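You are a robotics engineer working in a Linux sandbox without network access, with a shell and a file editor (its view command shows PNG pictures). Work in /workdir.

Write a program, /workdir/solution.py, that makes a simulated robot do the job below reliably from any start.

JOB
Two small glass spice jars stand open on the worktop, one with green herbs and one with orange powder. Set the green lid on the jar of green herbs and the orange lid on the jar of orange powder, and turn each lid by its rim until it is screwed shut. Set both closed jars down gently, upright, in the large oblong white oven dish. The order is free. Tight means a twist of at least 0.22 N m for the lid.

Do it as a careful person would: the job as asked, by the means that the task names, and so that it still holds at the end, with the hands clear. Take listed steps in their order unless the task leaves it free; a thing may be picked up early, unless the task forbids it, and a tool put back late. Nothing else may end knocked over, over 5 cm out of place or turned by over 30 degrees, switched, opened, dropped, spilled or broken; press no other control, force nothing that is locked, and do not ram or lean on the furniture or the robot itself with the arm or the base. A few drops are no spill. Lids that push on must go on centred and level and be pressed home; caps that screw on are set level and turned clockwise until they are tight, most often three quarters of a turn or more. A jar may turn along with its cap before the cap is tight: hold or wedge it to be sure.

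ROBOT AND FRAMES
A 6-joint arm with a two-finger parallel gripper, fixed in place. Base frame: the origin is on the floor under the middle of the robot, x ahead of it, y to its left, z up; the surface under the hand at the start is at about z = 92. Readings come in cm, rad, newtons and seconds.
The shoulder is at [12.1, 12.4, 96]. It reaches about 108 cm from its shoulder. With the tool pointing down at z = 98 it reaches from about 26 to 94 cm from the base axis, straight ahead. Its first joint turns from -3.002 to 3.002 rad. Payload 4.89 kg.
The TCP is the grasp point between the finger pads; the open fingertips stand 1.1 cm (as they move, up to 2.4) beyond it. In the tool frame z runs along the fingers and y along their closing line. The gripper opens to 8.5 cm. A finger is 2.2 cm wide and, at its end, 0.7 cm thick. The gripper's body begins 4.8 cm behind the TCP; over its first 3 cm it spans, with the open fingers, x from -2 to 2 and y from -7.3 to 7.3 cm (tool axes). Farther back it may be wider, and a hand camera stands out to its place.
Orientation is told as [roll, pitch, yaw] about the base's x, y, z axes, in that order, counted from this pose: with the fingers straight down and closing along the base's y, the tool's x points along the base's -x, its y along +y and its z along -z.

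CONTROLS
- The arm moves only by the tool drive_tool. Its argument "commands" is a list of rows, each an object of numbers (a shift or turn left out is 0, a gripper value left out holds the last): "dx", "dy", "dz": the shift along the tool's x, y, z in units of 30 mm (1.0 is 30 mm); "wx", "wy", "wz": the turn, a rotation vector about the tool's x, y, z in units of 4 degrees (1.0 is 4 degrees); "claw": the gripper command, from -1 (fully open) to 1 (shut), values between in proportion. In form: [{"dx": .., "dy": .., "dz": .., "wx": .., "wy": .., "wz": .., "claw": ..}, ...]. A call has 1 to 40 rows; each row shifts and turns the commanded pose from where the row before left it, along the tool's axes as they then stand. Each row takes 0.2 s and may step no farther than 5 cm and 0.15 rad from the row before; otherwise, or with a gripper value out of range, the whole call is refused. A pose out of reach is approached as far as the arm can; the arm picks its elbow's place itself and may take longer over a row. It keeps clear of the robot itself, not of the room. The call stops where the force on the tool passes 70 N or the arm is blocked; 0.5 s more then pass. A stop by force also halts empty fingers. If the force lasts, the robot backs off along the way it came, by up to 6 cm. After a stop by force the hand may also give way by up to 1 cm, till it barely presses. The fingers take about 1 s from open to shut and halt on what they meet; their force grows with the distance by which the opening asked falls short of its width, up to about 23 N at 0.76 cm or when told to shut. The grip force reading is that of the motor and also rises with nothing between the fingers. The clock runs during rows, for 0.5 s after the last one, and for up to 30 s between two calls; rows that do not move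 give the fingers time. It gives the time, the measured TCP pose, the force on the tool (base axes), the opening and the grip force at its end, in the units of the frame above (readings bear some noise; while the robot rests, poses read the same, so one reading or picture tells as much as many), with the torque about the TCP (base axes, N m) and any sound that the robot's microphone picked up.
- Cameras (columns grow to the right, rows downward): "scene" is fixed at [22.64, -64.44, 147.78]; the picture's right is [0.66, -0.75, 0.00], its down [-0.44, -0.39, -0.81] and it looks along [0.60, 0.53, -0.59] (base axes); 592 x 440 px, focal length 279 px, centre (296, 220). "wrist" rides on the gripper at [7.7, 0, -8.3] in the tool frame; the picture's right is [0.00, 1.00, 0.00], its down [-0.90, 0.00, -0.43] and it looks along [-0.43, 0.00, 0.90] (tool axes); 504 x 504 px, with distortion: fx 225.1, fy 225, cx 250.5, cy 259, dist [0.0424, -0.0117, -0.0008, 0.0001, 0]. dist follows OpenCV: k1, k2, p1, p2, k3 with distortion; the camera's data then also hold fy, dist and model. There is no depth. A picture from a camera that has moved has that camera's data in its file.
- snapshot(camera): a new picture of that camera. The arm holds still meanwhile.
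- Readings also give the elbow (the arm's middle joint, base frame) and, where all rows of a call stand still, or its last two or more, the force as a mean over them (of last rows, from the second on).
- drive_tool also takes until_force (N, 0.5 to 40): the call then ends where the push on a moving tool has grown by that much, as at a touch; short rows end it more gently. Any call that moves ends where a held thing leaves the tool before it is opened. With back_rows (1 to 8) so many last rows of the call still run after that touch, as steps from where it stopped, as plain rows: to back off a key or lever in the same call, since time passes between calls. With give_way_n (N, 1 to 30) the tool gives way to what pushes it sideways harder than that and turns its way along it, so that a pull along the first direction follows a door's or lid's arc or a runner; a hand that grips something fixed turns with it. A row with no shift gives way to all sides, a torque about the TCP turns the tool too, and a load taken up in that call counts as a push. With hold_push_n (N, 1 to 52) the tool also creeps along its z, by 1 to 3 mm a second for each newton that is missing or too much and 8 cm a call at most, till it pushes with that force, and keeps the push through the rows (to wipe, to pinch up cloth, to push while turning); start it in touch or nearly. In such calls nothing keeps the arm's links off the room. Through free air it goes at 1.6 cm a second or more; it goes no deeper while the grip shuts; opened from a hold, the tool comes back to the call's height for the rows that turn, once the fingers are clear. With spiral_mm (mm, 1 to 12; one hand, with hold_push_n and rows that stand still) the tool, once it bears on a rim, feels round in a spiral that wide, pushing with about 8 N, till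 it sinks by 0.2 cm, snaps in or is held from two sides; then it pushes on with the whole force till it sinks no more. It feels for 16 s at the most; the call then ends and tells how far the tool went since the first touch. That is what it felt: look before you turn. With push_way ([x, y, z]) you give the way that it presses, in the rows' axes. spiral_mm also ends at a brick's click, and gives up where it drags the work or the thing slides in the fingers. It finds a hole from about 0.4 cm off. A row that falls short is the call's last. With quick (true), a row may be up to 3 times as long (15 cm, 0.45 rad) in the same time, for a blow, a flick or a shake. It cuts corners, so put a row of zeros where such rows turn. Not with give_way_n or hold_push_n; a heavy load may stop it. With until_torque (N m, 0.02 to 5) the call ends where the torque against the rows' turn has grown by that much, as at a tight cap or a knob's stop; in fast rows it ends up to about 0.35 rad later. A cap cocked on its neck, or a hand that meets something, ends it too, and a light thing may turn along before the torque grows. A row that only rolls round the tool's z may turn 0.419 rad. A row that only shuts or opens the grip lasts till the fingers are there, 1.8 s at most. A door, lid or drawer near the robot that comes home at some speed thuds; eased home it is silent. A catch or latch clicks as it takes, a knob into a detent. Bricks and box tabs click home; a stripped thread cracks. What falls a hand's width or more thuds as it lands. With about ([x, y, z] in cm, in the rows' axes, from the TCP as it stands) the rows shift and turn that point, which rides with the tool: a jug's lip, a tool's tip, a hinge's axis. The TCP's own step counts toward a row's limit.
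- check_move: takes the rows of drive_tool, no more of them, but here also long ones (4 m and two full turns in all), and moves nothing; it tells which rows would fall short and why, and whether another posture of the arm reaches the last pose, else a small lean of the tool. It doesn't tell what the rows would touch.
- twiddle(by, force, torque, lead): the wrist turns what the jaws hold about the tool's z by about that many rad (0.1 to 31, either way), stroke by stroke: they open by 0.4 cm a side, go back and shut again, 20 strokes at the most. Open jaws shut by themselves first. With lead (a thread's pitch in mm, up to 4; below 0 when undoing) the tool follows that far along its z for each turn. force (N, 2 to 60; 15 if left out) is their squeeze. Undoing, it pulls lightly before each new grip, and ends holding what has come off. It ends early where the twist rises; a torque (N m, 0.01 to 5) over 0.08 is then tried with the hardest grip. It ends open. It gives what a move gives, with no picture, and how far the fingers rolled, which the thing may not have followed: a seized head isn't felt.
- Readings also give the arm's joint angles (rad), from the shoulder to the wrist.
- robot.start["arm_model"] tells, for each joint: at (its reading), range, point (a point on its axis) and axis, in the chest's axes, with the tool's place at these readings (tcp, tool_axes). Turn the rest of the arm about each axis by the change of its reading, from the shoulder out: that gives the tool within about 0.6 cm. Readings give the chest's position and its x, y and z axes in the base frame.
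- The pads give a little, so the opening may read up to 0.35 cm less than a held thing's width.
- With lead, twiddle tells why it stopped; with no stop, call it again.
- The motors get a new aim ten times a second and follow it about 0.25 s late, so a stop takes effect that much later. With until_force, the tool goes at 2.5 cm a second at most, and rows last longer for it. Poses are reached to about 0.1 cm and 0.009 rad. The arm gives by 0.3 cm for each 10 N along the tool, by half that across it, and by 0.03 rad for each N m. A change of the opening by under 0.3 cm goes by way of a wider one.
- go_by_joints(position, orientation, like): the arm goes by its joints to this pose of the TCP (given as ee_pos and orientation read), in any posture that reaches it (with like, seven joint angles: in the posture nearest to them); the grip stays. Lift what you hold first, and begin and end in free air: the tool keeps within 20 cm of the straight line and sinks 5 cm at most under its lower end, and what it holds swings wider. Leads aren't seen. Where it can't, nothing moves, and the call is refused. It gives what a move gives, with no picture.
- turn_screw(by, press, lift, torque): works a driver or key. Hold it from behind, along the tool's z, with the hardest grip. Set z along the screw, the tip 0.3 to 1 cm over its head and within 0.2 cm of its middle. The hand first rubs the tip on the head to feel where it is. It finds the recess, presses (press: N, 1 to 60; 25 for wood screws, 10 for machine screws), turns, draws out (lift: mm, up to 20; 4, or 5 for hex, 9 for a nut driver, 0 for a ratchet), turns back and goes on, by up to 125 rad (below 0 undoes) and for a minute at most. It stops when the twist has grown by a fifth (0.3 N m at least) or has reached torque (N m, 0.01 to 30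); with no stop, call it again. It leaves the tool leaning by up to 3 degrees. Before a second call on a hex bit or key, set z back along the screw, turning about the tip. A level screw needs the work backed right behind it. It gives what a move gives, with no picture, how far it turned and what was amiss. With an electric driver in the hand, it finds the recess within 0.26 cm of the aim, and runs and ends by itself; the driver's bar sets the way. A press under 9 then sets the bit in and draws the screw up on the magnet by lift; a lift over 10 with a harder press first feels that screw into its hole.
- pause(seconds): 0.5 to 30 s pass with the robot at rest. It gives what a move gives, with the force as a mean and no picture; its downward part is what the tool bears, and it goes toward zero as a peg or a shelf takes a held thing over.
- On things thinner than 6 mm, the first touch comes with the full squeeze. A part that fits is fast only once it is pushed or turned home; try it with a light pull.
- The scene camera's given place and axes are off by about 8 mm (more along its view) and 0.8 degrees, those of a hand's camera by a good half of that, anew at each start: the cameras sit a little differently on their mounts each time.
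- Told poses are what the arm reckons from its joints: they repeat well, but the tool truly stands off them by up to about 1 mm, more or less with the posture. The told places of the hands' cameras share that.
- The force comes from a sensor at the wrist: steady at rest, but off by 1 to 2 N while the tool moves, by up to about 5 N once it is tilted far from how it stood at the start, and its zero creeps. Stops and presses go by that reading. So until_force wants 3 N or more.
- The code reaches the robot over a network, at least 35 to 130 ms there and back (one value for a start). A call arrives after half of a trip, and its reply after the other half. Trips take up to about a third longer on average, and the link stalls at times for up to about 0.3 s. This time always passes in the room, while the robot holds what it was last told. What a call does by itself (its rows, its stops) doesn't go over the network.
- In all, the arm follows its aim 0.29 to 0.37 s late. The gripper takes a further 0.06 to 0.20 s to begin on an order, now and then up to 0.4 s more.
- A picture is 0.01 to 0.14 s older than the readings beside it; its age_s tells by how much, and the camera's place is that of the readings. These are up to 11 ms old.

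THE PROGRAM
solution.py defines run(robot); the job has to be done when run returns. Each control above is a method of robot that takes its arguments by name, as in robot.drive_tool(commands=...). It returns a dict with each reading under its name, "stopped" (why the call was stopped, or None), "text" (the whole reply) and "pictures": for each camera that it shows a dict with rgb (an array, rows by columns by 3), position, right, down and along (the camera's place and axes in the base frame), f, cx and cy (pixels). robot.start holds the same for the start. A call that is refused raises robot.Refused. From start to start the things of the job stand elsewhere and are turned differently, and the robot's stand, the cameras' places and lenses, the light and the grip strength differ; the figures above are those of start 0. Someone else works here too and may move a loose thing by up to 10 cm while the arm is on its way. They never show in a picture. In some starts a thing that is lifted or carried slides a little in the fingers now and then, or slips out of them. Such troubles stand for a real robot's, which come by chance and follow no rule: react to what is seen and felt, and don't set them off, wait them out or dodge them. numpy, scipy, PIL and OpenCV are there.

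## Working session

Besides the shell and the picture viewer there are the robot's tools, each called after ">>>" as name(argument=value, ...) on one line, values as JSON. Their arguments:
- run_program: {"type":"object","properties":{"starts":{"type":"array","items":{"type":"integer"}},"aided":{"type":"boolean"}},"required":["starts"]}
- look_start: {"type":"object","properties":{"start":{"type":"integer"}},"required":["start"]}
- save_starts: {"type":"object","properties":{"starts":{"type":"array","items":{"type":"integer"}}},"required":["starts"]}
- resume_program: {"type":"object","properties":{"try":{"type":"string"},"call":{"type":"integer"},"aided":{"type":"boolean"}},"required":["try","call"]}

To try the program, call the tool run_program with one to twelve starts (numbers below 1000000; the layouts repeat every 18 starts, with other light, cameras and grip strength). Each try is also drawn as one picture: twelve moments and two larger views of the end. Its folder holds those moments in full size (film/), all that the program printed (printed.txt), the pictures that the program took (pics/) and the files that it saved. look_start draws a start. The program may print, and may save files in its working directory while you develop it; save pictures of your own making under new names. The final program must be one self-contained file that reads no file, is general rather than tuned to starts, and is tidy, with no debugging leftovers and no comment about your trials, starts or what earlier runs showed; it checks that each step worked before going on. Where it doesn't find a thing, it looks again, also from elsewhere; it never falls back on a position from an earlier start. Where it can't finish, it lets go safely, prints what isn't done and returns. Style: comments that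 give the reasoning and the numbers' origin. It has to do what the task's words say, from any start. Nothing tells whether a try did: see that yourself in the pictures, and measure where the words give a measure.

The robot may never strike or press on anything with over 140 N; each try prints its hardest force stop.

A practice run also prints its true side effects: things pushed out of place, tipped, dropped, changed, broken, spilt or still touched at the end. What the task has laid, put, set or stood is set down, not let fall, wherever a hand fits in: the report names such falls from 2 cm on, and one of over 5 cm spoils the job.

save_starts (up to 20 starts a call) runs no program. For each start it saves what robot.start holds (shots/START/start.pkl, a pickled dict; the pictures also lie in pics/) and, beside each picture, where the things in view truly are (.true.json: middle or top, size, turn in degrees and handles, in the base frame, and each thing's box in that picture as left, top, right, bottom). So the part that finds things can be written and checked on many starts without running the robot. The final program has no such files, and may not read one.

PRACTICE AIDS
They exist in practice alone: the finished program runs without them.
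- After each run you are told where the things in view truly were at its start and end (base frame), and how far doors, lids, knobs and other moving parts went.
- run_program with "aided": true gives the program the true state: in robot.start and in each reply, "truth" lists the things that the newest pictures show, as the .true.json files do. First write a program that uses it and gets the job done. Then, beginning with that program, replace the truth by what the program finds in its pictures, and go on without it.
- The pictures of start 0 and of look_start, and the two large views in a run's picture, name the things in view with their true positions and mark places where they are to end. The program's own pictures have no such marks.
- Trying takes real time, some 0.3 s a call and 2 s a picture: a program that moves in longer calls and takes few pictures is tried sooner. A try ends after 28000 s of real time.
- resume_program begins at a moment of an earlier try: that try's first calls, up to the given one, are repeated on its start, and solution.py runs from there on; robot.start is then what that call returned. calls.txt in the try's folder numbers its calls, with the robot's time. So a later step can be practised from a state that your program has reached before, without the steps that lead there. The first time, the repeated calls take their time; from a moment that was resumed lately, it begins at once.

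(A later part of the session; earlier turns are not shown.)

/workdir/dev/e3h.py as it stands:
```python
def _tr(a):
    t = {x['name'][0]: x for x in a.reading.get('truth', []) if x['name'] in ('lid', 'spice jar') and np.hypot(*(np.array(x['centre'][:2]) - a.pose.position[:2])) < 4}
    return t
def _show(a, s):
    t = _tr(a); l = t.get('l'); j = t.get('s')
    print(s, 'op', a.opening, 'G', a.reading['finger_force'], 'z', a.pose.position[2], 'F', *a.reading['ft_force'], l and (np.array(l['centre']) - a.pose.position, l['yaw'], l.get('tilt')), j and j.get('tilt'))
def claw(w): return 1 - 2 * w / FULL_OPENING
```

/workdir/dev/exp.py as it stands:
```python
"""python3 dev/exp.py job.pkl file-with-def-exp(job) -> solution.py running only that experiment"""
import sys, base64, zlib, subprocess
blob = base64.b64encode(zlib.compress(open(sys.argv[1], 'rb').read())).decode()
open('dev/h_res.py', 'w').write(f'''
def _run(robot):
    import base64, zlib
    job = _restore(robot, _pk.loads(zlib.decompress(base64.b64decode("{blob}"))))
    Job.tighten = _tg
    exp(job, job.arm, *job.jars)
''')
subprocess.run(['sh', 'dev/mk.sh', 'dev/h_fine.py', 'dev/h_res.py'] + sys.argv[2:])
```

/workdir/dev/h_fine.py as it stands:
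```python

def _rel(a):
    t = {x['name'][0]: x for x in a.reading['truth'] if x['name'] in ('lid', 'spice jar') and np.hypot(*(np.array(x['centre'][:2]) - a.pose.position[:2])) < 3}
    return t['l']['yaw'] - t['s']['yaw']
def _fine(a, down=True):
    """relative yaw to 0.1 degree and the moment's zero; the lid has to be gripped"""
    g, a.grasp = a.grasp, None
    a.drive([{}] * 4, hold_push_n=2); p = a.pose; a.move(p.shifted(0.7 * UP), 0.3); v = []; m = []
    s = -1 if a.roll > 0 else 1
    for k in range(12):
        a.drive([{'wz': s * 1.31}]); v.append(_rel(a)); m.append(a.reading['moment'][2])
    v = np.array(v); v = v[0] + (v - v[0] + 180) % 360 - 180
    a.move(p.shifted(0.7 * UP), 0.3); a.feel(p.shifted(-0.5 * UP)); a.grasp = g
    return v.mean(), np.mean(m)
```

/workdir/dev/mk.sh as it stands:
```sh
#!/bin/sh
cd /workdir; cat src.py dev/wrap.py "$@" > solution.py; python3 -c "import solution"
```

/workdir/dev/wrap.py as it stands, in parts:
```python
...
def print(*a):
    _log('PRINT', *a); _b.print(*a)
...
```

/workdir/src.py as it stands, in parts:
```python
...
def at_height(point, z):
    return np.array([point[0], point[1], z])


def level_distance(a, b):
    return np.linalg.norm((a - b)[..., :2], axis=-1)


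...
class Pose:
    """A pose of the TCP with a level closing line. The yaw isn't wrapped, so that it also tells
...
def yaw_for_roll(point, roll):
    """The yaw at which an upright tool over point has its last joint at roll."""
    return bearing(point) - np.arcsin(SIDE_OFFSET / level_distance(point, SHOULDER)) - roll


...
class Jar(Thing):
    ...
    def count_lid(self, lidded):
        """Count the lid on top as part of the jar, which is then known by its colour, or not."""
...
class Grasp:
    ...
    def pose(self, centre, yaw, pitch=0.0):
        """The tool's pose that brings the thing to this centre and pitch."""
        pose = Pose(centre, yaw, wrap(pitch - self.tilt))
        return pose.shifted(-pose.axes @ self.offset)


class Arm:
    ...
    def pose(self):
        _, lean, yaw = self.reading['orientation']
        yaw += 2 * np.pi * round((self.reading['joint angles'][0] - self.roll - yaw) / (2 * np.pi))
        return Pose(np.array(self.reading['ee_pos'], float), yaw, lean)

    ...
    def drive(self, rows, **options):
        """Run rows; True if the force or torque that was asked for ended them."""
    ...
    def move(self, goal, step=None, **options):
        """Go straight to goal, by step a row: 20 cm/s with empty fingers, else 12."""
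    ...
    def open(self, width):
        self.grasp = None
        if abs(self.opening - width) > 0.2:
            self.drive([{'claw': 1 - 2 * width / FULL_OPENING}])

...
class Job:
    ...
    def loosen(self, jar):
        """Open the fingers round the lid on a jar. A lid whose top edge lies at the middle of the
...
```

```bash
cd /workdir && cut -c1-190 runs/062_start57/log.txt | sed 's/ o [-0-9. ]* F/ F/' | grep -v "^ *#[0-9]* [0-9]* t \|snap\|rim\|fit_lid\|weigh" | head -120
```

```text
 STATE 0
 > set_upright <jar of green herbs [ 74.99 -18.01  97.  ] ax[-0.  0.  1.]>
 > cap <jar of green herbs [ 74.99 -18.01  97.  ] ax[-0.  0.  1.]>
  > set_upright <green lid [ 74.99 -18.01 101.8 ] ax[0. 0. 1.]>
  > pick <green lid [ 74.99 -18.01 101.8 ] ax[0. 0. 1.]>
   = plan_grasp <green lid [ 74.99 -18.01 101.8 ] ax[0. 0. 1.]> -> P([ 74.99 -18.01 103.36] y2.16 l0.00)
   > find <green lid [ 74.99 -18.01 101.8 ] ax[0. 0. 1.]> 2.16
    = pinpoint V1 <green lid [ 77.79 -16.21 101.8 ] ax[0. 0. 1.]> -> [[ 77.68 -16.21 101.8 ],False]
    = pinpoint V2 <green lid [ 77.68 -16.21 101.8 ] ax[0. 0. 1.]> -> [[ 78.68 -15.61 101.8 ],False]
    = pinpoint V3 <green lid [ 78.68 -15.61 101.8 ] ax[0. 0. 1.]> -> [[ 78.98 -15.56 101.8 ],False]
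   = plan_grasp <green lid [ 78.98 -15.56 101.8 ] ax[0. 0. 1.]> -> P([ 78.98 -15.56 103.36] y0.61 l0.00)
   #11 3 until_f=6.00 t 449.9 78.93 -15.58 106.14 F -0.1 -0.1 0.7 M 0.03 -0.02 0.01 op 6.37 0.0 j6 -0.998  l 79.3 -15.3 94.2 -57.0 90
   = pinpoint V4 <green lid [ 76.89 -16.96 101.8 ] ax[0. 0. 1.]> -> [[ 76.78 -16.96 101.8 ],False]
   = plan_grasp <green lid [ 76.89 -16.96 101.8 ] ax[0. 0. 1.]> -> P([ 76.89 -16.96 103.36] y1.18 l0.00)
   > find <green lid [ 76.89 -16.96 101.8 ] ax[0. 0. 1.]> 1.18
    = pinpoint V5 <green lid [ 78.44 -15.93 101.8 ] ax[0. 0. 1.]> -> [[ 78.33 -15.93 101.8 ],False]
    = pinpoint V6 <green lid [ 78.33 -15.93 101.8 ] ax[0. 0. 1.]> -> [[ 78.88 -15.56 101.8 ],False]
    = pinpoint V7 <green lid [ 78.88 -15.56 101.8 ] ax[0. 0. 1.]> -> [[ 79.   -15.44 101.8 ],False]
   = plan_grasp <green lid [ 79.   -15.44 101.8 ] ax[0. 0. 1.]> -> P([ 79.   -15.44 103.36] y0.61 l0.00)
   #21 3 until_f=6.00 t 458.5 78.98 -15.43 106.22 F -0.5 0.0 0.5 M 0.02 -0.09 0.02 op 6.37 0.1 j6 -1.007  l 79.3 -15.3 94.2 -57.0 90
   = pinpoint V8 <green lid [ 76.92 -16.84 101.8 ] ax[0. 0. 1.]> -> [[ 76.92 -16.84 101.8 ],False]
   = plan_grasp <green lid [ 76.92 -16.84 101.8 ] ax[0. 0. 1.]> -> P([ 76.92 -16.84 103.36] y1.18 l0.00)
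   > find <green lid [ 76.92 -16.84 101.8 ] ax[0. 0. 1.]> 1.18
    = pinpoint V9 <green lid [ 78.36 -15.8  101.8 ] ax[0. 0. 1.]> -> [[ 78.36 -15.8  101.8 ],False]
    = pinpoint V10 <green lid [ 78.36 -15.8  101.8 ] ax[0. 0. 1.]> -> [[ 78.96 -15.47 101.8 ],False]
    = pinpoint V11 <green lid [ 78.96 -15.47 101.8 ] ax[0. 0. 1.]> -> [[ 79.11 -15.43 101.8 ],False]
   = plan_grasp <green lid [ 79.11 -15.43 101.8 ] ax[0. 0. 1.]> -> P([ 79.11 -15.43 103.36] y0.61 l0.00)
   #31 3 until_f=6.00 t 466.9 79.07 -15.44 106.06 F -0.4 0.2 0.0 M -0.03 -0.07 0.02 op 6.37 0.1 j6 -0.997  l 79.3 -15.3 94.2 -57.0 90
   = pinpoint V12 <green lid [ 79.11 -15.43 101.8 ] ax[0. 0. 1.]> -> [[ 76.88 -16.99 101.8 ],False]
 PRINT Trying again: the green lid does not stay where it was seen.
 STATE 32
 > take_stock <jar of green herbs [ 76.57 -17.52  97.  ] ax[-0.  0.  1.]>
  > search <green lid [ 79.11 -15.43 101.8 ] ax[0. 0. 1.]>
   > locate [V13,V14,V15] <green lid [ 79.11 -15.43 101.8 ] ax[0. 0. 1.]>
   < locate True
  > search <jar of green herbs [ 76.57 -17.52  97.  ] ax[-0.  0.  1.]>
   > locate [V16,V17,V18] <jar of green herbs [ 76.57 -17.52  97.  ] ax[-0.  0.  1.]>
    > locate [V16,V17,V18] <jar of green herbs [ 76.57 -17.52  97.2 ] ax[-0.  0.  1.]>
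    < locate True
   < locate True
 > set_upright <jar of green herbs [ 76.03 -18.02  94.15] ax[0.74 0.67 0.  ]>
  > fetch <jar of green herbs [ 76.03 -18.02  94.15] ax[0.74 0.67 0.  ]>
   > pick <jar of green herbs [ 76.03 -18.02  94.15] ax[0.74 0.67 0.  ]>
    = plan_grasp <jar of green herbs [ 76.03 -18.02  94.15] ax[0.74 0.67 0.  ]> -> P([ 77.15 -17.    95.07] y0.74 l0.79)
    > find <jar of green herbs [ 76.03 -18.02  94.15] ax[0.74 0.67 0.  ]> 0.74
     = pinpoint V19 <jar of green herbs [ 76.03 -18.02  94.15] ax[0.74 0.67 0.  ]> -> [[ 79.32 -15.17  94.15],True]
    = plan_grasp <jar of green herbs [ 76.13 -18.06  94.15] ax[0.74 0.67 0.  ]> -> P([ 77.26 -17.04  95.07] y0.74 l0.79)
    #52 15 until_f=6.00 t 503.2 77.2 -17.03 99.84 F -0.6 2.1 -0.8 M -0.35 -0.03 0.21 op 6.77 0.1 j6 -0.784  s 75.3 -17.9 94.2 123.0 90 l 79.3 -15.3 94.2 -57.0 90
    #53 10 until_f=6.00 t 506.0 77.28 -17.04 95.12 F -0.5 1.9 -0.7 M -0.31 -0.03 0.19 op 6.77 0.2 j6 -0.794  s 75.3 -17.9 94.2 123.0 90 l 79.3 -15.3 94.2 -57.0 90
 PRINT Trying again: the jar of green herbs has slid in the fingers.
 STATE 64
 PRINT Trying again: the jar of green herbs slipped out of the fingers.
 STATE 65
 > take_stock <jar of green herbs [ 76.08 -18.09  94.45] ax[ 0.74  0.67 -0.  ]>
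  > search <green lid [ 76.08 -18.09  99.05] ax[0. 0. 1.]>
   > locate [V20,V21,V22] <green lid [ 76.08 -18.09  99.05] ax[0. 0. 1.]>
   < locate True
  > search <jar of green herbs [ 76.08 -18.09  94.25] ax[ 0.74  0.67 -0.  ]>
   > locate [V23,V24,V25] <jar of green herbs [ 76.08 -18.09  94.25] ax[ 0.74  0.67 -0.  ]>
    > locate [V23,V24,V25] <jar of green herbs [ 76.08 -18.09  94.45] ax[ 0.74  0.67 -0.  ]>
    < locate True
   < locate True
 > set_upright <jar of green herbs [ 76.06 -17.98  94.15] ax[0.63 0.78 0.  ]>
  > fetch <jar of green herbs [ 76.06 -17.98  94.15] ax[0.63 0.78 0.  ]>
   > pick <jar of green herbs [ 76.06 -17.98  94.15] ax[0.63 0.78 0.  ]>
    = plan_grasp <jar of green herbs [ 76.06 -17.98  94.15] ax[0.63 0.78 0.  ]> -> P([ 77.01 -16.79  95.07] y0.90 l0.79)
    > find <jar of green herbs [ 76.06 -17.98  94.15] ax[0.63 0.78 0.  ]> 0.90
     = pinpoint V26 <jar of green herbs [ 76.06 -17.98  94.15] ax[0.63 0.78 0.  ]> -> [[ 78.78 -14.67  94.15],True]
    = plan_grasp <jar of green herbs [ 76.09 -18.03  94.15] ax[0.63 0.78 0.  ]> -> P([ 77.04 -16.84  95.07] y0.90 l0.79)
    #86 15 until_f=6.00 t 560.7 77.05 -16.8 99.97 F -0.5 1.6 -1.3 M -0.35 0.0 0.17 op 6.67 0.1 j6 -0.955  s 75.1 -18.0 94.2 131.0 90 l 78.7 -14.9 94.2 -49.0 90
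    #87 10 until_f=6.00 t 563.4 77.03 -16.9 95.12 F -1.2 2.1 -0.8 M -0.36 -0.09 0.24 op 6.67 0.0 j6 -0.942  s 75.1 -18.0 94.2 131.0 90 l 78.7 -14.9 94.2 -49.0 90
    = bears_jar 1.06 True -> True
   < pick True
   > put a16
    = plan_put a16 -> P([ 65.39 -18.76  98.7 ] y0.89 l-0.79)
    #103 40 until_f=4.00 t 588.3 65.45 -18.76 99.44 F -0.1 -1.6 1.2 M 0.1 0.14 0.12 op 4.19 23.1 j6 -1.759 STOP14: force on tool  s 66.1 -17.9 97.0 -171.0 2 l 66.2 -18.0
    #104 39 until_f=4.00 t 589.6 65.41 -18.71 99.4 F 0.0 -1.1 1.2 M 0.2 0.04 0.12 op 4.19 22.5 j6 -1.765 STOP4: force on tool c s 66.0 -17.9 97.0 -171.0 1 l 66.1 -17.9 
 > run_down <jar of green herbs [ 66.02 -17.95  97.2 ] ax[-0. -0.  1.]>
  > grip_lid <jar of green herbs [ 66.02 -17.95  97.2 ] ax[-0. -0.  1.]> 2.10
   > find <jar of green herbs [ 66.02 -17.95  97.2 ] ax[-0. -0.  1.]> 2.10
    = pinpoint V27 <jar of green herbs [ 66.02 -17.95  97.2 ] ax[-0. -0.  1.]> -> [[ 66.01 -17.81 101.5 ],True]
   #112 3 until_f=6.00 t 601.2 66.0 -17.81 105.83 F -0.2 -0.1 0.0 M 0.02 -0.03 0.0 op 6.27 0.0 j6 -2.592  s 66.0 -17.8 97.0 -171.0 0 l 66.0 -17.8 101.7 -49.0 0
   #113 5 until_f=6.00 t 602.9 65.99 -17.82 103.49 F -0.3 -0.2 0.1 M 0.04 -0.06 0.02 op 6.27 0.1 j6 -2.601  s 66.0 -17.8 97.0 -171.0 0 l 66.0 -17.8 101.7 -49.0 0
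  #115 4 hold_pu=20.00 t 606.5 66.0 -17.83 103.48 F -2.0 1.0 20.7 M 0.12 0.15 0.02 op 3.93 26.3 j6 -2.601  s 66.0 -17.8 97.0 -171.0 0 l 66.0 -17.8 101.7 -49.0 0
  #116 22 hold_pu=20.00 until_t=0.10 t 611.9 66.1 -17.88 103.18 F 0.4 -0.3 1.2 M 0.07 -0.1 0.0 op 3.93 25.9 j6 1.808 STOP20: torque grew by s 66.1 -17.8 97.0 -173.0 0 l
 > tighten <jar of green herbs [ 66.1  -17.88  97.2 ] ax[-0. -0.  1.]> [[1.10,23,2],[1.25,23,2],[1.30,23,2]]
  #117 4 hold_pu=28.49 t 613.4 66.1 -17.89 103.17 F -1.3 1.4 27.1 M 0.14 0.19 0.01 op 3.93 26.3 j6 1.799  s 66.1 -17.9 97.0 -173.0 0 l 66.1 -17.8 101.5 59.0 0
  #118 2 hold_pu=28.49 t 614.5 66.15 -17.94 103.16 F 0.9 -1.1 27.1 M 0.02 -0.02 0.2 op 3.93 27.2 j6 2.59  s 66.2 -18.0 97.0 146.0 0 l 66.2 -17.9 101.5 14.0 0
  > grip_lid <jar of green herbs [ 66.15 -17.94  97.2 ] ax[-0. -0.  1.]> 1.30
   #119 4 hold_pu=2.00 t 616.0 66.06 -17.9 103.17 F 0.0 -0.3 2.9 M -0.06 -0.17 0.0 op 3.93 26.0 j6 2.597  s 66.1 -17.9 97.0 145.0 0 l 66.1 -17.9 101.5 13.0 0
  #123 4 hold_pu=32.88 t 628.3 66.1 -17.91 103.07 F -2.5 1.8 31.2 M 0.13 0.21 0.01 op 3.93 27.3 j6 -1.803  s 66.1 -17.9 97.0 145.0 0 l 66.1 -17.9 101.5 13.0 0
  #124 2 hold_pu=32.88 t 629.5 66.14 -18.01 102.87 F -0.7 -0.5 29.1 M -0.07 0.09 0.24 op 3.89 26.6 j6 -1.005  s 66.1 -18.0 97.0 104.0 0 l 66.1 -18.0 101.5 -30.0 0
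  #125 4 hold_pu=34.58 t 631.1 66.13 -18.01 102.86 F -0.7 -0.2 35.1 M 0.04 0.06 0.03 op 3.89 26.8 j6 -0.998  s 66.1 -18.0 97.0 103.0 0 l 66.1 -18.0 101.4 -31.0 0
  #126 2 hold_pu=34.58 t 632.2 66.12 -17.96 102.81 F -0.6 -0.9 32.0 M 0.06 0.04 0.26 op 3.89 26.5 j6 -0.208  s 66.1 -18.0 97.0 60.0 0 l 66.1 -18.0 101.5 -75.0 0
  #127 4 hold_pu=37.10 t 633.7 66.15 -17.96 102.74 F -1.2 0.3 36.0 M -0.04 0.0 0.02 op 3.89 27.1 j6 -0.195  s 66.1 -18.0 97.0 59.0 0 l 66.1 -18.0 101.4 -75.0 0
  #128 2 hold_pu=37.10 t 634.9 66.17 -18.03 102.39 F 1.5 -0.6 32.1 M -0.07 0.06 0.24 op 3.89 26.5 j6 0.599  s 66.2 -18.0 97.0 19.0 0 l 66.2 -18.0 101.5 -116.0 0
  > grip_lid <jar of green herbs [ 66.17 -18.03  97.2 ] ax[-0. -0.  1.]> 1.30
   #130 4 hold_pu=19.18 t 638.8 66.26 -18.03 102.0 F -1.4 -0.7 12.7 M 0.01 0.03 0.01 op 3.83 9.3 j6 0.611  s 66.2 -18.0 97.0 18.0 0 l 66.2 -18.0 101.5 -116.0 0
   #131 4 hold_pu=2.00 t 640.3 66.27 -18.05 101.98 F -0.3 -0.1 3.1 M -0.01 -0.06 0.01 op 3.83 9.1 j6 0.611  s 66.2 -18.0 97.0 18.0 0 l 66.2 -18.0 101.5 -116.0 0
  #135 4 hold_pu=39.15 t 649.5 66.23 -18.06 102.57 F -0.1 0.6 26.2 M 0.07 -0.06 -0.02 op 3.93 26.7 j6 -1.801  s 66.2 -18.0 97.0 19.0 0 l 66.2 -18.0 101.4 -116.0 0
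  #136 2 hold_pu=39.15 t 650.7 66.23 -18.05 102.2 F -0.9 -0.6 30.3 M 0.06 0.1 0.25 op 3.89 26.9 j6 -1.012  s 66.2 -18.0 97.0 -21.0 0 l 66.2 -18.0 101.5 -157.0 0
  > grip_lid <jar of green herbs [ 66.23 -18.05  97.2 ] ax[-0. -0.  1.]> 1.30
   #137 4 hold_pu=2.00 t 652.2 66.22 -18.04 102.21 F 1.3 -2.2 3.7 M -0.05 -0.18 0.01 op 3.89 27.2 j6 -1.002  s 66.2 -18.0 97.0 -22.0 0 l 66.2 -18.0 101.5 -157.0 0
  #141 4 hold_pu=36.72 t 659.1 66.24 -18.04 102.95 F -0.9 1.8 34.2 M 0.11 0.04 0.0 op 3.89 26.6 j6 -1.801  s 66.2 -18.0 97.0 -22.0 0 l 66.2 -18.1 101.4 -157.0 0
  #142 10 hold_pu=36.72 until_t=0.26 t 660.1 66.35 -18.06 102.84 F -0.3 -0.6 2.0 M -0.01 -0.02 -0.01 op 3.89 26.6 j6 -1.737 STOP3: torque grew by  s 66.3 -18.1 97.0 -24.
 PRINT [g 258 True G27]
 STATE 142
 > brace <jar of green herbs [ 66.35 -18.06  97.2 ] ax[-0. -0.  1.]>
  > carry_to_dish <jar of green herbs [ 66.35 -18.06  97.2 ] ax[-0. -0.  1.]> <function Job.brace.<locals>.<lambda> at 0x7f119a3c7c40>
   > pick <jar of green herbs [ 66.35 -18.06  97.2 ] ax[-0. -0.  1.]>
    = plan_grasp <jar of green herbs [ 66.35 -18.06  97.2 ] ax[-0. -0.  1.]> -> P([ 66.35 -18.06  99.1 ] y1.30 l0.00)
    > find <jar of green herbs [ 66.35 -18.06  97.2 ] ax[-0. -0.  1.]> 1.30
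     = pinpoint V28 <jar of green herbs [ 66.35 -18.06  97.2 ] ax[-0. -0.  1.]> -> [[ 66.24 -18.03 101.5 ],True]
    = plan_grasp <jar of green herbs [ 66.24 -18.03  97.2 ] ax[-0. -0.  1.]> -> P([ 66.24 -18.03  99.1 ] y1.30 l0.00)
    #149 3 until_f=6.00 t 667.7 66.25 -17.95 105.85 F -0.3 0.1 0.3 M 0.0 -0.06 0.02 op 6.77 0.0 j6 -1.803  s 66.3 -18.1 97.0 -24.0 0 l 66.3 -18.1 101.5 -159.0 0
    = pinpoint V29 <jar of green herbs [ 66.24 -18.03  97.2 ] ax[-0. -0.  1.]> -> [[ 66.18 -18.15 101.5 ],True]
    #151 14 until_f=6.00 t 671.4 66.16 -18.16 99.06 F 0.1 -0.2 0.3 M 0.03 -0.01 0.01 op 6.77 0.0 j6 -1.805  s 66.3 -18.1 97.0 -24.0 0 l 66.3 -18.1 101.5 -159.0 0
    = bears_jar -0.19 True -> True
   < pick True
   = plan_put [[ 52.34 -37.59  92.  ],[ 54.34 -37.62  92.  ],[ 50.34 -37.56  92.  ]] -> P([ 52.33 -37.61  99.13] y1.29 l0.00)
```

```bash
cd /workdir && cat > dev/e3.py <<'EOF'
def exp(job, a, O, G):
    a.grasp = None
    G.centre = at_height(a.pose.position, 97.0); G.count_lid(True)
    job.loosen(G); _show(a, 'loosened')
    a.open(5.3)
    rng = np.random.default_rng(1); out = []
    for z in np.arange(101.5, 99.2, -0.02):
        c = np.array(_tr(a)['s']['centre'])
        a.move(Pose(at_height(c, z), yaw_for_roll(c, -2.2 + rng.uniform(-0.3, 0.3))))
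        a.drive([{'claw': 1.0}]); c = np.array(_tr(a)['l']['centre']); op = a.opening; z = a.pose.position[2]
        a.drive([{'claw': claw(5.2)}]); l = _tr(a)['l']
        moved = level_distance(np.array(l['centre']), c); stuck = moved > 0.25 or l['tilt'] > 2
        out.append((round(z, 2), op, bool(stuck)))
        if stuck:
            a.drive([{'claw': 1.0}]); a.drive([{'claw': claw(a.opening - 0.4)}]); a.drive([{}] * 4, hold_push_n=22); a.drive([{}] * 4, hold_push_n=2); a.open(5.3); _show(a, f'fixed {z:.2f}')
    print([o for o in out if o[2]], out[::12])
EOF
python3 dev/exp.py runs/057_start57/job_275.pkl dev/e3h.py dev/e3.py
```

```text
(no output)
```

>>> resume_program(try="057_start57", call=272, aided=true)

```text
start 57: the program ran to its end; ended at 988 s after 371 calls; force stops 0; side effects: none; picture: runs/063_start57/film.png
truly, at the start (base frame, cm): spice jar middle [91.6, -24.2, 97.0], turned -151.0 degrees; spice jar middle [73.1, -18.5, 97.0], turned -172.0 degrees; oven dish middle [52.2, -51.0, 95.0], turned -1.0 degrees
truly, at the end (base frame, cm): spice jar middle [74.5, -18.1, 97.0], turned -145.0 degrees; oven dish middle [51.8, -52.4, 95.0], turned 1.0 degrees; lid middle [74.5, -18.1, 101.7], turned -23.0 degrees; cutlery drawer middle [78.1, -20.9, 76.6], slid to 0.0 (shut 0.0, open 40.0); measuring jug middle [102.0, -36.7, 98.3], turned -51.0 degrees; lid middle [47.1, -52.2, 102.1], turned 21.0 degrees
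truly, parts that move: cutlery drawer slides from 0 (shut) to 400 (open) mm: 0 at the start, 0 to 0 on the way, 0 at the end
loosened op 5.54 G 0.2 z 102.02 F -0.3 0.0 0.1 (array([ 0.01, -0.05, -0.32]), -30.0, 0) 0
fixed 101.08 op 5.35 G 0.1 z 100.99 F -0.2 0.0 0.1 (array([-0.45,  0.03,  0.71]), -27.0, 0) 0
fixed 101.10 op 5.28 G 0.0 z 101.07 F -0.1 -0.1 -0.2 (array([ 0.04, -0.04,  0.63]), -25.0, 0) 0
fixed 101.12 op 5.28 G 0.1 z 101.03 F -0.2 -0.1 0.1 (array([-0.14, -0.02,  0.67]), -25.0, 0) 0
fixed 101.16 op 5.28 G 0.0 z 100.97 F -0.5 0.1 0.3 (array([ 0.36, -0.09,  0.73]), -24.0, 0) 0
[(np.float64(101.08), 4.29, True), (np.float64(101.1), 4.16, True), (np.float64(101.12), 4.22, True), (np.float64(101.16), 4.19, True)] [(np.float64(101.55), 3.83, False), (np.float64(101.32), 4.09, False), (np.float64(101.0), 4.22, False), (np.float64(100.83), 4.22, False), (np.float64(100.51), 4.19, False), (np.float64(100.36), 4.16, False), (np.float64(100.08), 4.22, False), (np.float64(99.81), 4.29, False), (np.float64(99.59), 4.22, False), (np.float64(99.39), 4.19, False)]
```

```bash
cd /workdir && sh dev/mk.sh
```

```text
(no output)
```

>>> run_program(starts=[54,57,68,69,70,71,72,73,74,75], aided=true)

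```text
start 54: the program ran to its end; ended at 1087 s after 618 calls; force stops 0; side effects: none; picture: runs/064_start54/film.png
truly, at the start (base frame, cm): spice jar middle [81.4, -14.0, 97.0], turned -74.0 degrees; spice jar middle [75.0, -2.4, 97.0], turned -159.0 degrees; oven dish middle [64.4, -43.5, 95.0], turned 147.0 degrees; lid middle [75.7, 6.4, 92.9], turned -45.0 degrees
truly, at the end (base frame, cm): spice jar middle [66.8, -47.7, 97.6], turned 44.0 degrees; spice jar middle [58.7, -42.3, 97.6], turned 167.0 degrees; oven dish middle [62.5, -45.2, 95.0], turned 149.0 degrees; lid middle [58.7, -42.3, 102.1], turned -70.0 degrees; lid middle [66.8, -47.7, 102.1], turned -143.0 degrees; sweet pepper tuna can lid middle [92.4, -60.6, 100.2], turned -51.0 degrees; ring-pull sweet pepper tuna can middle [92.4, -60.6, 98.4], turned -51.0 degrees; ring-pull hot pepper tuna can middle [92.5, -60.7, 94.1], turned -47.0 degrees
truly, parts that move: sweet pepper tuna can ring pull turns from 0 (shut) to 95 (open) degrees: -0 at the start, -0 to -0 on the way, -0 at the end
[o 256 False G19]
Trying again: the jar of orange powder slipped out of the fingers.
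[o 258 True G20]
[g 257 False G20]
[g 260 True G20]
The jar of orange powder is done.
The jar of green herbs is done.

start 57: the program ran to its end; ended at 940 s after 589 calls; force stops 0; side effects: none; picture: runs/064_start57/film.png
truly, at the start (base frame, cm): spice jar middle [91.6, -24.2, 97.0], turned -151.0 degrees; spice jar middle [73.1, -18.5, 97.0], turned -172.0 degrees; oven dish middle [52.2, -51.0, 95.0], turned -1.0 degrees
truly, at the end (base frame, cm): spice jar middle [57.0, -52.0, 97.6], turned 109.0 degrees; spice jar middle [47.1, -52.2, 97.6], turned 123.0 degrees; oven dish middle [51.8, -52.5, 95.0], turned 1.0 degrees; lid middle [47.1, -52.2, 102.1], turned -102.0 degrees; lid middle [57.0, -52.0, 102.1], turned -112.0 degrees; sweet pepper tuna can lid middle [88.9, -64.2, 100.2], turned -51.0 degrees; ring-pull sweet pepper tuna can middle [88.9, -64.2, 98.4], turned -51.0 degrees
truly, parts that move: cutlery drawer slides from 0 (shut) to 400 (open) mm: 0 at the start, 0 to 0 on the way, 0 at the end; towel drawer slides from 0 (shut) to 400 (open) mm: 0 at the start, 0 to 0 on the way, 0 at the end
[o 261 True G26]
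[o 262 True G26]
Trying again: the jar of orange powder slipped out of the fingers.
Trying again: the jar of orange powder slipped out of the fingers.
[g 258 True G27]
[g 262 True G28]
The jar of orange powder is done.
The jar of green herbs is done.

start 68: the program ran to its end; ended at 724 s after 438 calls; force stops 0; side effects: none; picture: runs/064_start68/film.png
truly, at the start (base frame, cm): spice jar middle [85.0, -22.3, 97.0], turned -150.0 degrees; spice jar middle [72.1, -8.5, 97.0], turned 64.0 degrees; oven dish middle [64.2, -43.8, 95.0], turned -80.0 degrees; lid middle [68.6, 6.4, 92.9], turned -45.0 degrees
truly, at the end (base frame, cm): spice jar middle [63.7, -48.6, 97.6], turned 66.0 degrees; spice jar middle [61.9, -39.0, 97.6], turned -79.0 degrees; oven dish middle [62.7, -43.7, 95.0], turned -78.0 degrees; lid middle [61.9, -39.0, 102.1], turned -172.0 degrees; lid middle [63.7, -48.6, 102.1], turned -9.0 degrees; sweet pepper tuna can ring pull middle [84.5, -60.4, 100.4], turned to -0.0 degrees (shut 0.0, open 95.0); sweet pepper tuna can lid middle [85.3, -60.7, 100.2], turned -51.0 degrees; ring-pull sweet pepper tuna can middle [85.3, -60.7, 98.4], turned -51.0 degrees; ring-pull hot pepper tuna can middle [85.4, -60.7, 94.1], turned -47.0 degrees; unsalted corn tuna can ring pull middle [90.9, -64.6, 96.1], turned to -0.0 degrees (shut 0.0, open 95.0); unsalted corn tuna can lid middle [91.7, -64.9, 95.9], turned -49.0 degrees; measuring jug middle [98.4, -33.2, 98.3], turned -51.0 degrees; ring-pull unsalted corn tuna can middle [91.7, -64.9, 94.1], turned -49.0 degrees
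truly, parts that move: sweet pepper tuna can ring pull turns from 0 (shut) to 95 (open) degrees: -0 at the start, -0 to -0 on the way, -0 at the end; cutlery drawer slides from 0 (shut) to 400 (open) mm: 0 at the start, 0 to 0 on the way, 0 at the end; unsalted corn tuna can ring pull turns from 0 (shut) to 95 (open) degrees: -0 at the start, -0 to -0 on the way, -0 at the end; towel drawer slides from 0 (shut) to 400 (open) mm: 0 at the start, 0 to 0 on the way, 0 at the end
[o 258 True G29]
[o 261 True G30]
[g 263 True G29]
[g 264 True G30]
The jar of orange powder is done.
The jar of green herbs is done.

start 69: the program ran to its end; ended at 420 s after 253 calls; force stops 0; side effects: none; picture: runs/064_start69/film.png
truly, at the start (base frame, cm): spice jar middle [84.8, -26.2, 97.0], turned 125.0 degrees; spice jar middle [74.1, -22.6, 97.0], turned 90.0 degrees; oven dish middle [57.5, -47.0, 95.0], turned 5.0 degrees
truly, at the end (base frame, cm): spice jar middle [52.5, -47.4, 97.6], turned -133.0 degrees; spice jar middle [62.6, -46.7, 97.6], turned -126.0 degrees; oven dish middle [57.5, -47.0, 95.0], turned 5.0 degrees; lid middle [52.5, -47.4, 102.1], turned 39.0 degrees; lid middle [62.6, -46.7, 102.1], turned 104.0 degrees; sweet pepper tuna can ring pull middle [84.5, -67.4, 100.4], turned to -0.0 degrees (shut 0.0, open 95.0); sweet pepper tuna can lid middle [85.4, -67.7, 100.2], turned -51.0 degrees; ring-pull sweet pepper tuna can middle [85.4, -67.7, 98.4], turned -51.0 degrees; ring-pull hot pepper tuna can middle [85.4, -67.8, 94.1], turned -47.0 degrees
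truly, parts that move: sweet pepper tuna can ring pull turns from 0 (shut) to 95 (open) degrees: -0 at the start, -0 to -0 on the way, -0 at the end
[o 265 True G41]
[g 264 True G41]
The jar of orange powder is done.
The jar of green herbs is done.

start 70: the program ran to its end; ended at 419 s after 258 calls; force stops 0; side effects: none; picture: runs/064_start70/film.png
truly, at the start (base frame, cm): spice jar middle [91.5, -21.6, 97.0], turned 110.0 degrees; spice jar middle [75.2, -17.3, 97.0], turned -129.0 degrees; oven dish middle [54.4, -38.4, 95.0], turned -54.0 degrees; lid middle [72.1, 2.9, 92.9], turned -45.0 degrees
truly, at the end (base frame, cm): spice jar middle [57.2, -42.6, 97.6], turned -121.0 degrees; spice jar middle [51.1, -34.5, 97.6], turned 3.0 degrees; oven dish middle [54.4, -38.4, 95.0], turned -54.0 degrees; lid middle [51.1, -34.5, 102.1], turned 96.0 degrees; lid middle [57.2, -42.6, 102.1], turned 117.0 degrees
truly, parts that move: sweet pepper tuna can ring pull turns from 0 (shut) to 95 (open) degrees: -0 at the start, -0 to -0 on the way, -0 at the end; cutlery drawer slides from 0 (shut) to 400 (open) mm: 0 at the start, 0 to 0 on the way, 0 at the end; unsalted corn tuna can ring pull turns from 0 (shut) to 95 (open) degrees: -0 at the start, -0 to -0 on the way, -0 at the end; towel drawer slides from 0 (shut) to 400 (open) mm: 0 at the start, 0 to 0 on the way, 0 at the end
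[o 262 True G33]
[g 260 True G32]
The jar of orange powder is done.
The jar of green herbs is done.

start 71: the program ran to its end; ended at 673 s after 416 calls; force stops 0; side effects: none; picture: runs/064_start71/film.png
truly, at the start (base frame, cm): spice jar middle [82.0, -20.0, 97.0], turned -179.0 degrees; spice jar middle [77.6, -11.6, 97.0], turned 99.0 degrees; oven dish middle [54.2, -44.8, 95.0], turned -88.0 degrees; lid middle [72.1, 9.9, 92.9], turned -45.0 degrees
truly, at the end (base frame, cm): spice jar middle [52.5, -49.4, 97.6], turned 119.0 degrees; spice jar middle [52.4, -39.6, 97.6], turned 118.0 degrees; oven dish middle [52.4, -44.4, 95.0], turned -86.0 degrees; lid middle [52.4, -39.6, 102.1], turned -8.0 degrees; lid middle [52.5, -49.4, 102.1], turned 25.0 degrees
truly, parts that move: sweet pepper tuna can ring pull turns from 0 (shut) to 95 (open) degrees: -0 at the start, -0 to -0 on the way, -0 at the end; cutlery drawer slides from 0 (shut) to 400 (open) mm: 0 at the start, 0 to 0 on the way, 0 at the end
[o 262 True G25]
[o 263 True G26]
[g 261 True G25]
[g 262 True G25]
The jar of orange powder is done.
The jar of green herbs is done.

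start 72: the program ran to its end; ended at 976 s after 587 calls; force stops 0; side effects: none; picture: runs/064_start72/film.png
truly, at the start (base frame, cm): spice jar middle [81.4, -14.1, 97.0], turned -74.0 degrees; spice jar middle [75.0, -2.4, 97.0], turned -159.0 degrees; oven dish middle [64.3, -43.6, 95.0], turned 147.0 degrees
truly, at the end (base frame, cm): spice jar middle [67.6, -47.4, 97.6], turned -17.0 degrees; spice jar middle [59.4, -42.1, 97.6], turned -113.0 degrees; oven dish middle [63.3, -44.5, 95.0], turned 148.0 degrees; lid middle [59.4, -42.1, 102.1], turned 8.0 degrees; lid middle [67.6, -47.4, 102.1], turned 106.0 degrees; sweet pepper tuna can lid middle [92.4, -60.7, 100.2], turned -51.0 degrees; ring-pull sweet pepper tuna can middle [92.4, -60.7, 98.4], turned -51.0 degrees; ring-pull hot pepper tuna can middle [92.4, -60.7, 94.1], turned -47.0 degrees
truly, parts that move: sweet pepper tuna can ring pull turns from 0 (shut) to 95 (open) degrees: -0 at the start, -0 to -0 on the way, -0 at the end
[o 257 True G27]
[o 261 True G27]
[g 260 True G26]
[g 261 True G27]
Trying again: the jar of green herbs has slid in the fingers.
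The jar of orange powder is done.
The jar of green herbs is done.

start 73: the program ran to its end; ended at 510 s after 299 calls; force stops 0; side effects: none; picture: runs/064_start73/film.png
truly, at the start (base frame, cm): spice jar middle [88.3, -22.8, 97.0], turned 125.0 degrees; spice jar middle [61.7, -10.9, 97.0], turned 20.0 degrees; oven dish middle [49.2, -27.5, 95.0], turned 156.0 degrees; lid middle [72.1, 2.9, 92.9], turned -45.0 degrees
truly, at the end (base frame, cm): spice jar middle [53.7, -29.6, 97.6], turned -72.0 degrees; spice jar middle [44.6, -25.6, 97.6], turned 147.0 degrees; oven dish middle [49.2, -27.5, 95.0], turned 156.0 degrees; lid middle [44.6, -25.6, 102.1], turned 93.0 degrees; lid middle [53.7, -29.6, 102.1], turned 129.0 degrees
truly, parts that move: sweet pepper tuna can ring pull turns from 0 (shut) to 95 (open) degrees: -0 at the start, -0 to -0 on the way, -0 at the end
[o 260 True G40]
Trying again: the jar of green herbs has slid in the fingers.
[g 261 True G40]
The jar of orange powder is done.
The jar of green herbs is done.

start 74: the program ran to its end; ended at 1143 s after 738 calls; force stops 0; side effects: none; picture: runs/064_start74/film.png
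truly, at the start (base frame, cm): spice jar middle [84.5, -17.0, 97.0], turned 89.0 degrees; spice jar middle [56.4, -5.4, 97.0], turned -127.0 degrees; oven dish middle [52.1, -35.4, 95.0], turned -93.0 degrees; lid middle [65.1, 9.9, 92.9], turned -45.0 degrees
truly, at the end (base frame, cm): spice jar middle [50.4, -39.9, 97.6], turned 164.0 degrees; spice jar middle [51.3, -29.9, 97.6], turned -173.0 degrees; oven dish middle [50.5, -34.9, 95.0], turned -91.0 degrees; lid middle [50.4, -39.9, 102.1], turned -90.0 degrees; lid middle [51.3, -29.9, 102.1], turned -82.0 degrees; sweet pepper tuna can ring pull middle [81.0, -56.8, 100.4], turned to -0.0 degrees (shut 0.0, open 95.0); sweet pepper tuna can lid middle [81.8, -57.1, 100.2], turned -51.0 degrees; ring-pull sweet pepper tuna can middle [81.8, -57.1, 98.4], turned -51.0 degrees
truly, parts that move: sweet pepper tuna can ring pull turns from 0 (shut) to 95 (open) degrees: -0 at the start, -0 to -0 on the way, -0 at the end; unsalted corn tuna can ring pull turns from 0 (shut) to 95 (open) degrees: -0 at the start, -0 to -0 on the way, -0 at the end
[o 256 False G26]
[o 260 True G26]
[g 258 False G26]
[g 264 True G26]
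The jar of orange powder is done.
The jar of green herbs is done.

start 75: the program ran to its end; ended at 1025 s after 594 calls; force stops 0; side effects: none; picture: runs/064_start75/film.png
truly, at the start (base frame, cm): spice jar middle [91.6, -24.3, 97.0], turned -151.0 degrees; spice jar middle [73.1, -18.5, 97.0], turned -172.0 degrees; oven dish middle [52.2, -51.1, 95.0], turned -1.0 degrees
truly, at the end (base frame, cm): spice jar middle [46.6, -54.2, 97.6], turned 99.0 degrees; spice jar middle [56.5, -53.9, 97.6], turned -34.0 degrees; oven dish middle [51.4, -54.5, 95.0], turned 2.0 degrees; lid middle [56.5, -53.9, 102.1], turned 103.0 degrees; lid middle [46.6, -54.2, 102.1], turned -38.0 degrees; sweet pepper tuna can ring pull middle [88.0, -63.9, 100.4], turned to -0.0 degrees (shut 0.0, open 95.0); sweet pepper tuna can lid middle [88.9, -64.2, 100.2], turned -51.0 degrees; ring-pull sweet pepper tuna can middle [88.9, -64.2, 98.4], turned -51.0 degrees
truly, parts that move: sweet pepper tuna can ring pull turns from 0 (shut) to 95 (open) degrees: -0 at the start, -0 to -0 on the way, -0 at the end; cutlery drawer slides from 0 (shut) to 400 (open) mm: 0 at the start, 0 to 0 on the way, 0 at the end; unsalted corn tuna can ring pull turns from 0 (shut) to 95 (open) degrees: -0 at the start, -0 to -0 on the way, -0 at the end; towel drawer slides from 0 (shut) to 400 (open) mm: 0 at the start, 0 to 0 on the way, 0 at the end
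[o 257 False G21]
[o 259 True G21]
[g 254 True G21]
[g 260 True G21]
The jar of orange powder is done.
The jar of green herbs is done.
```

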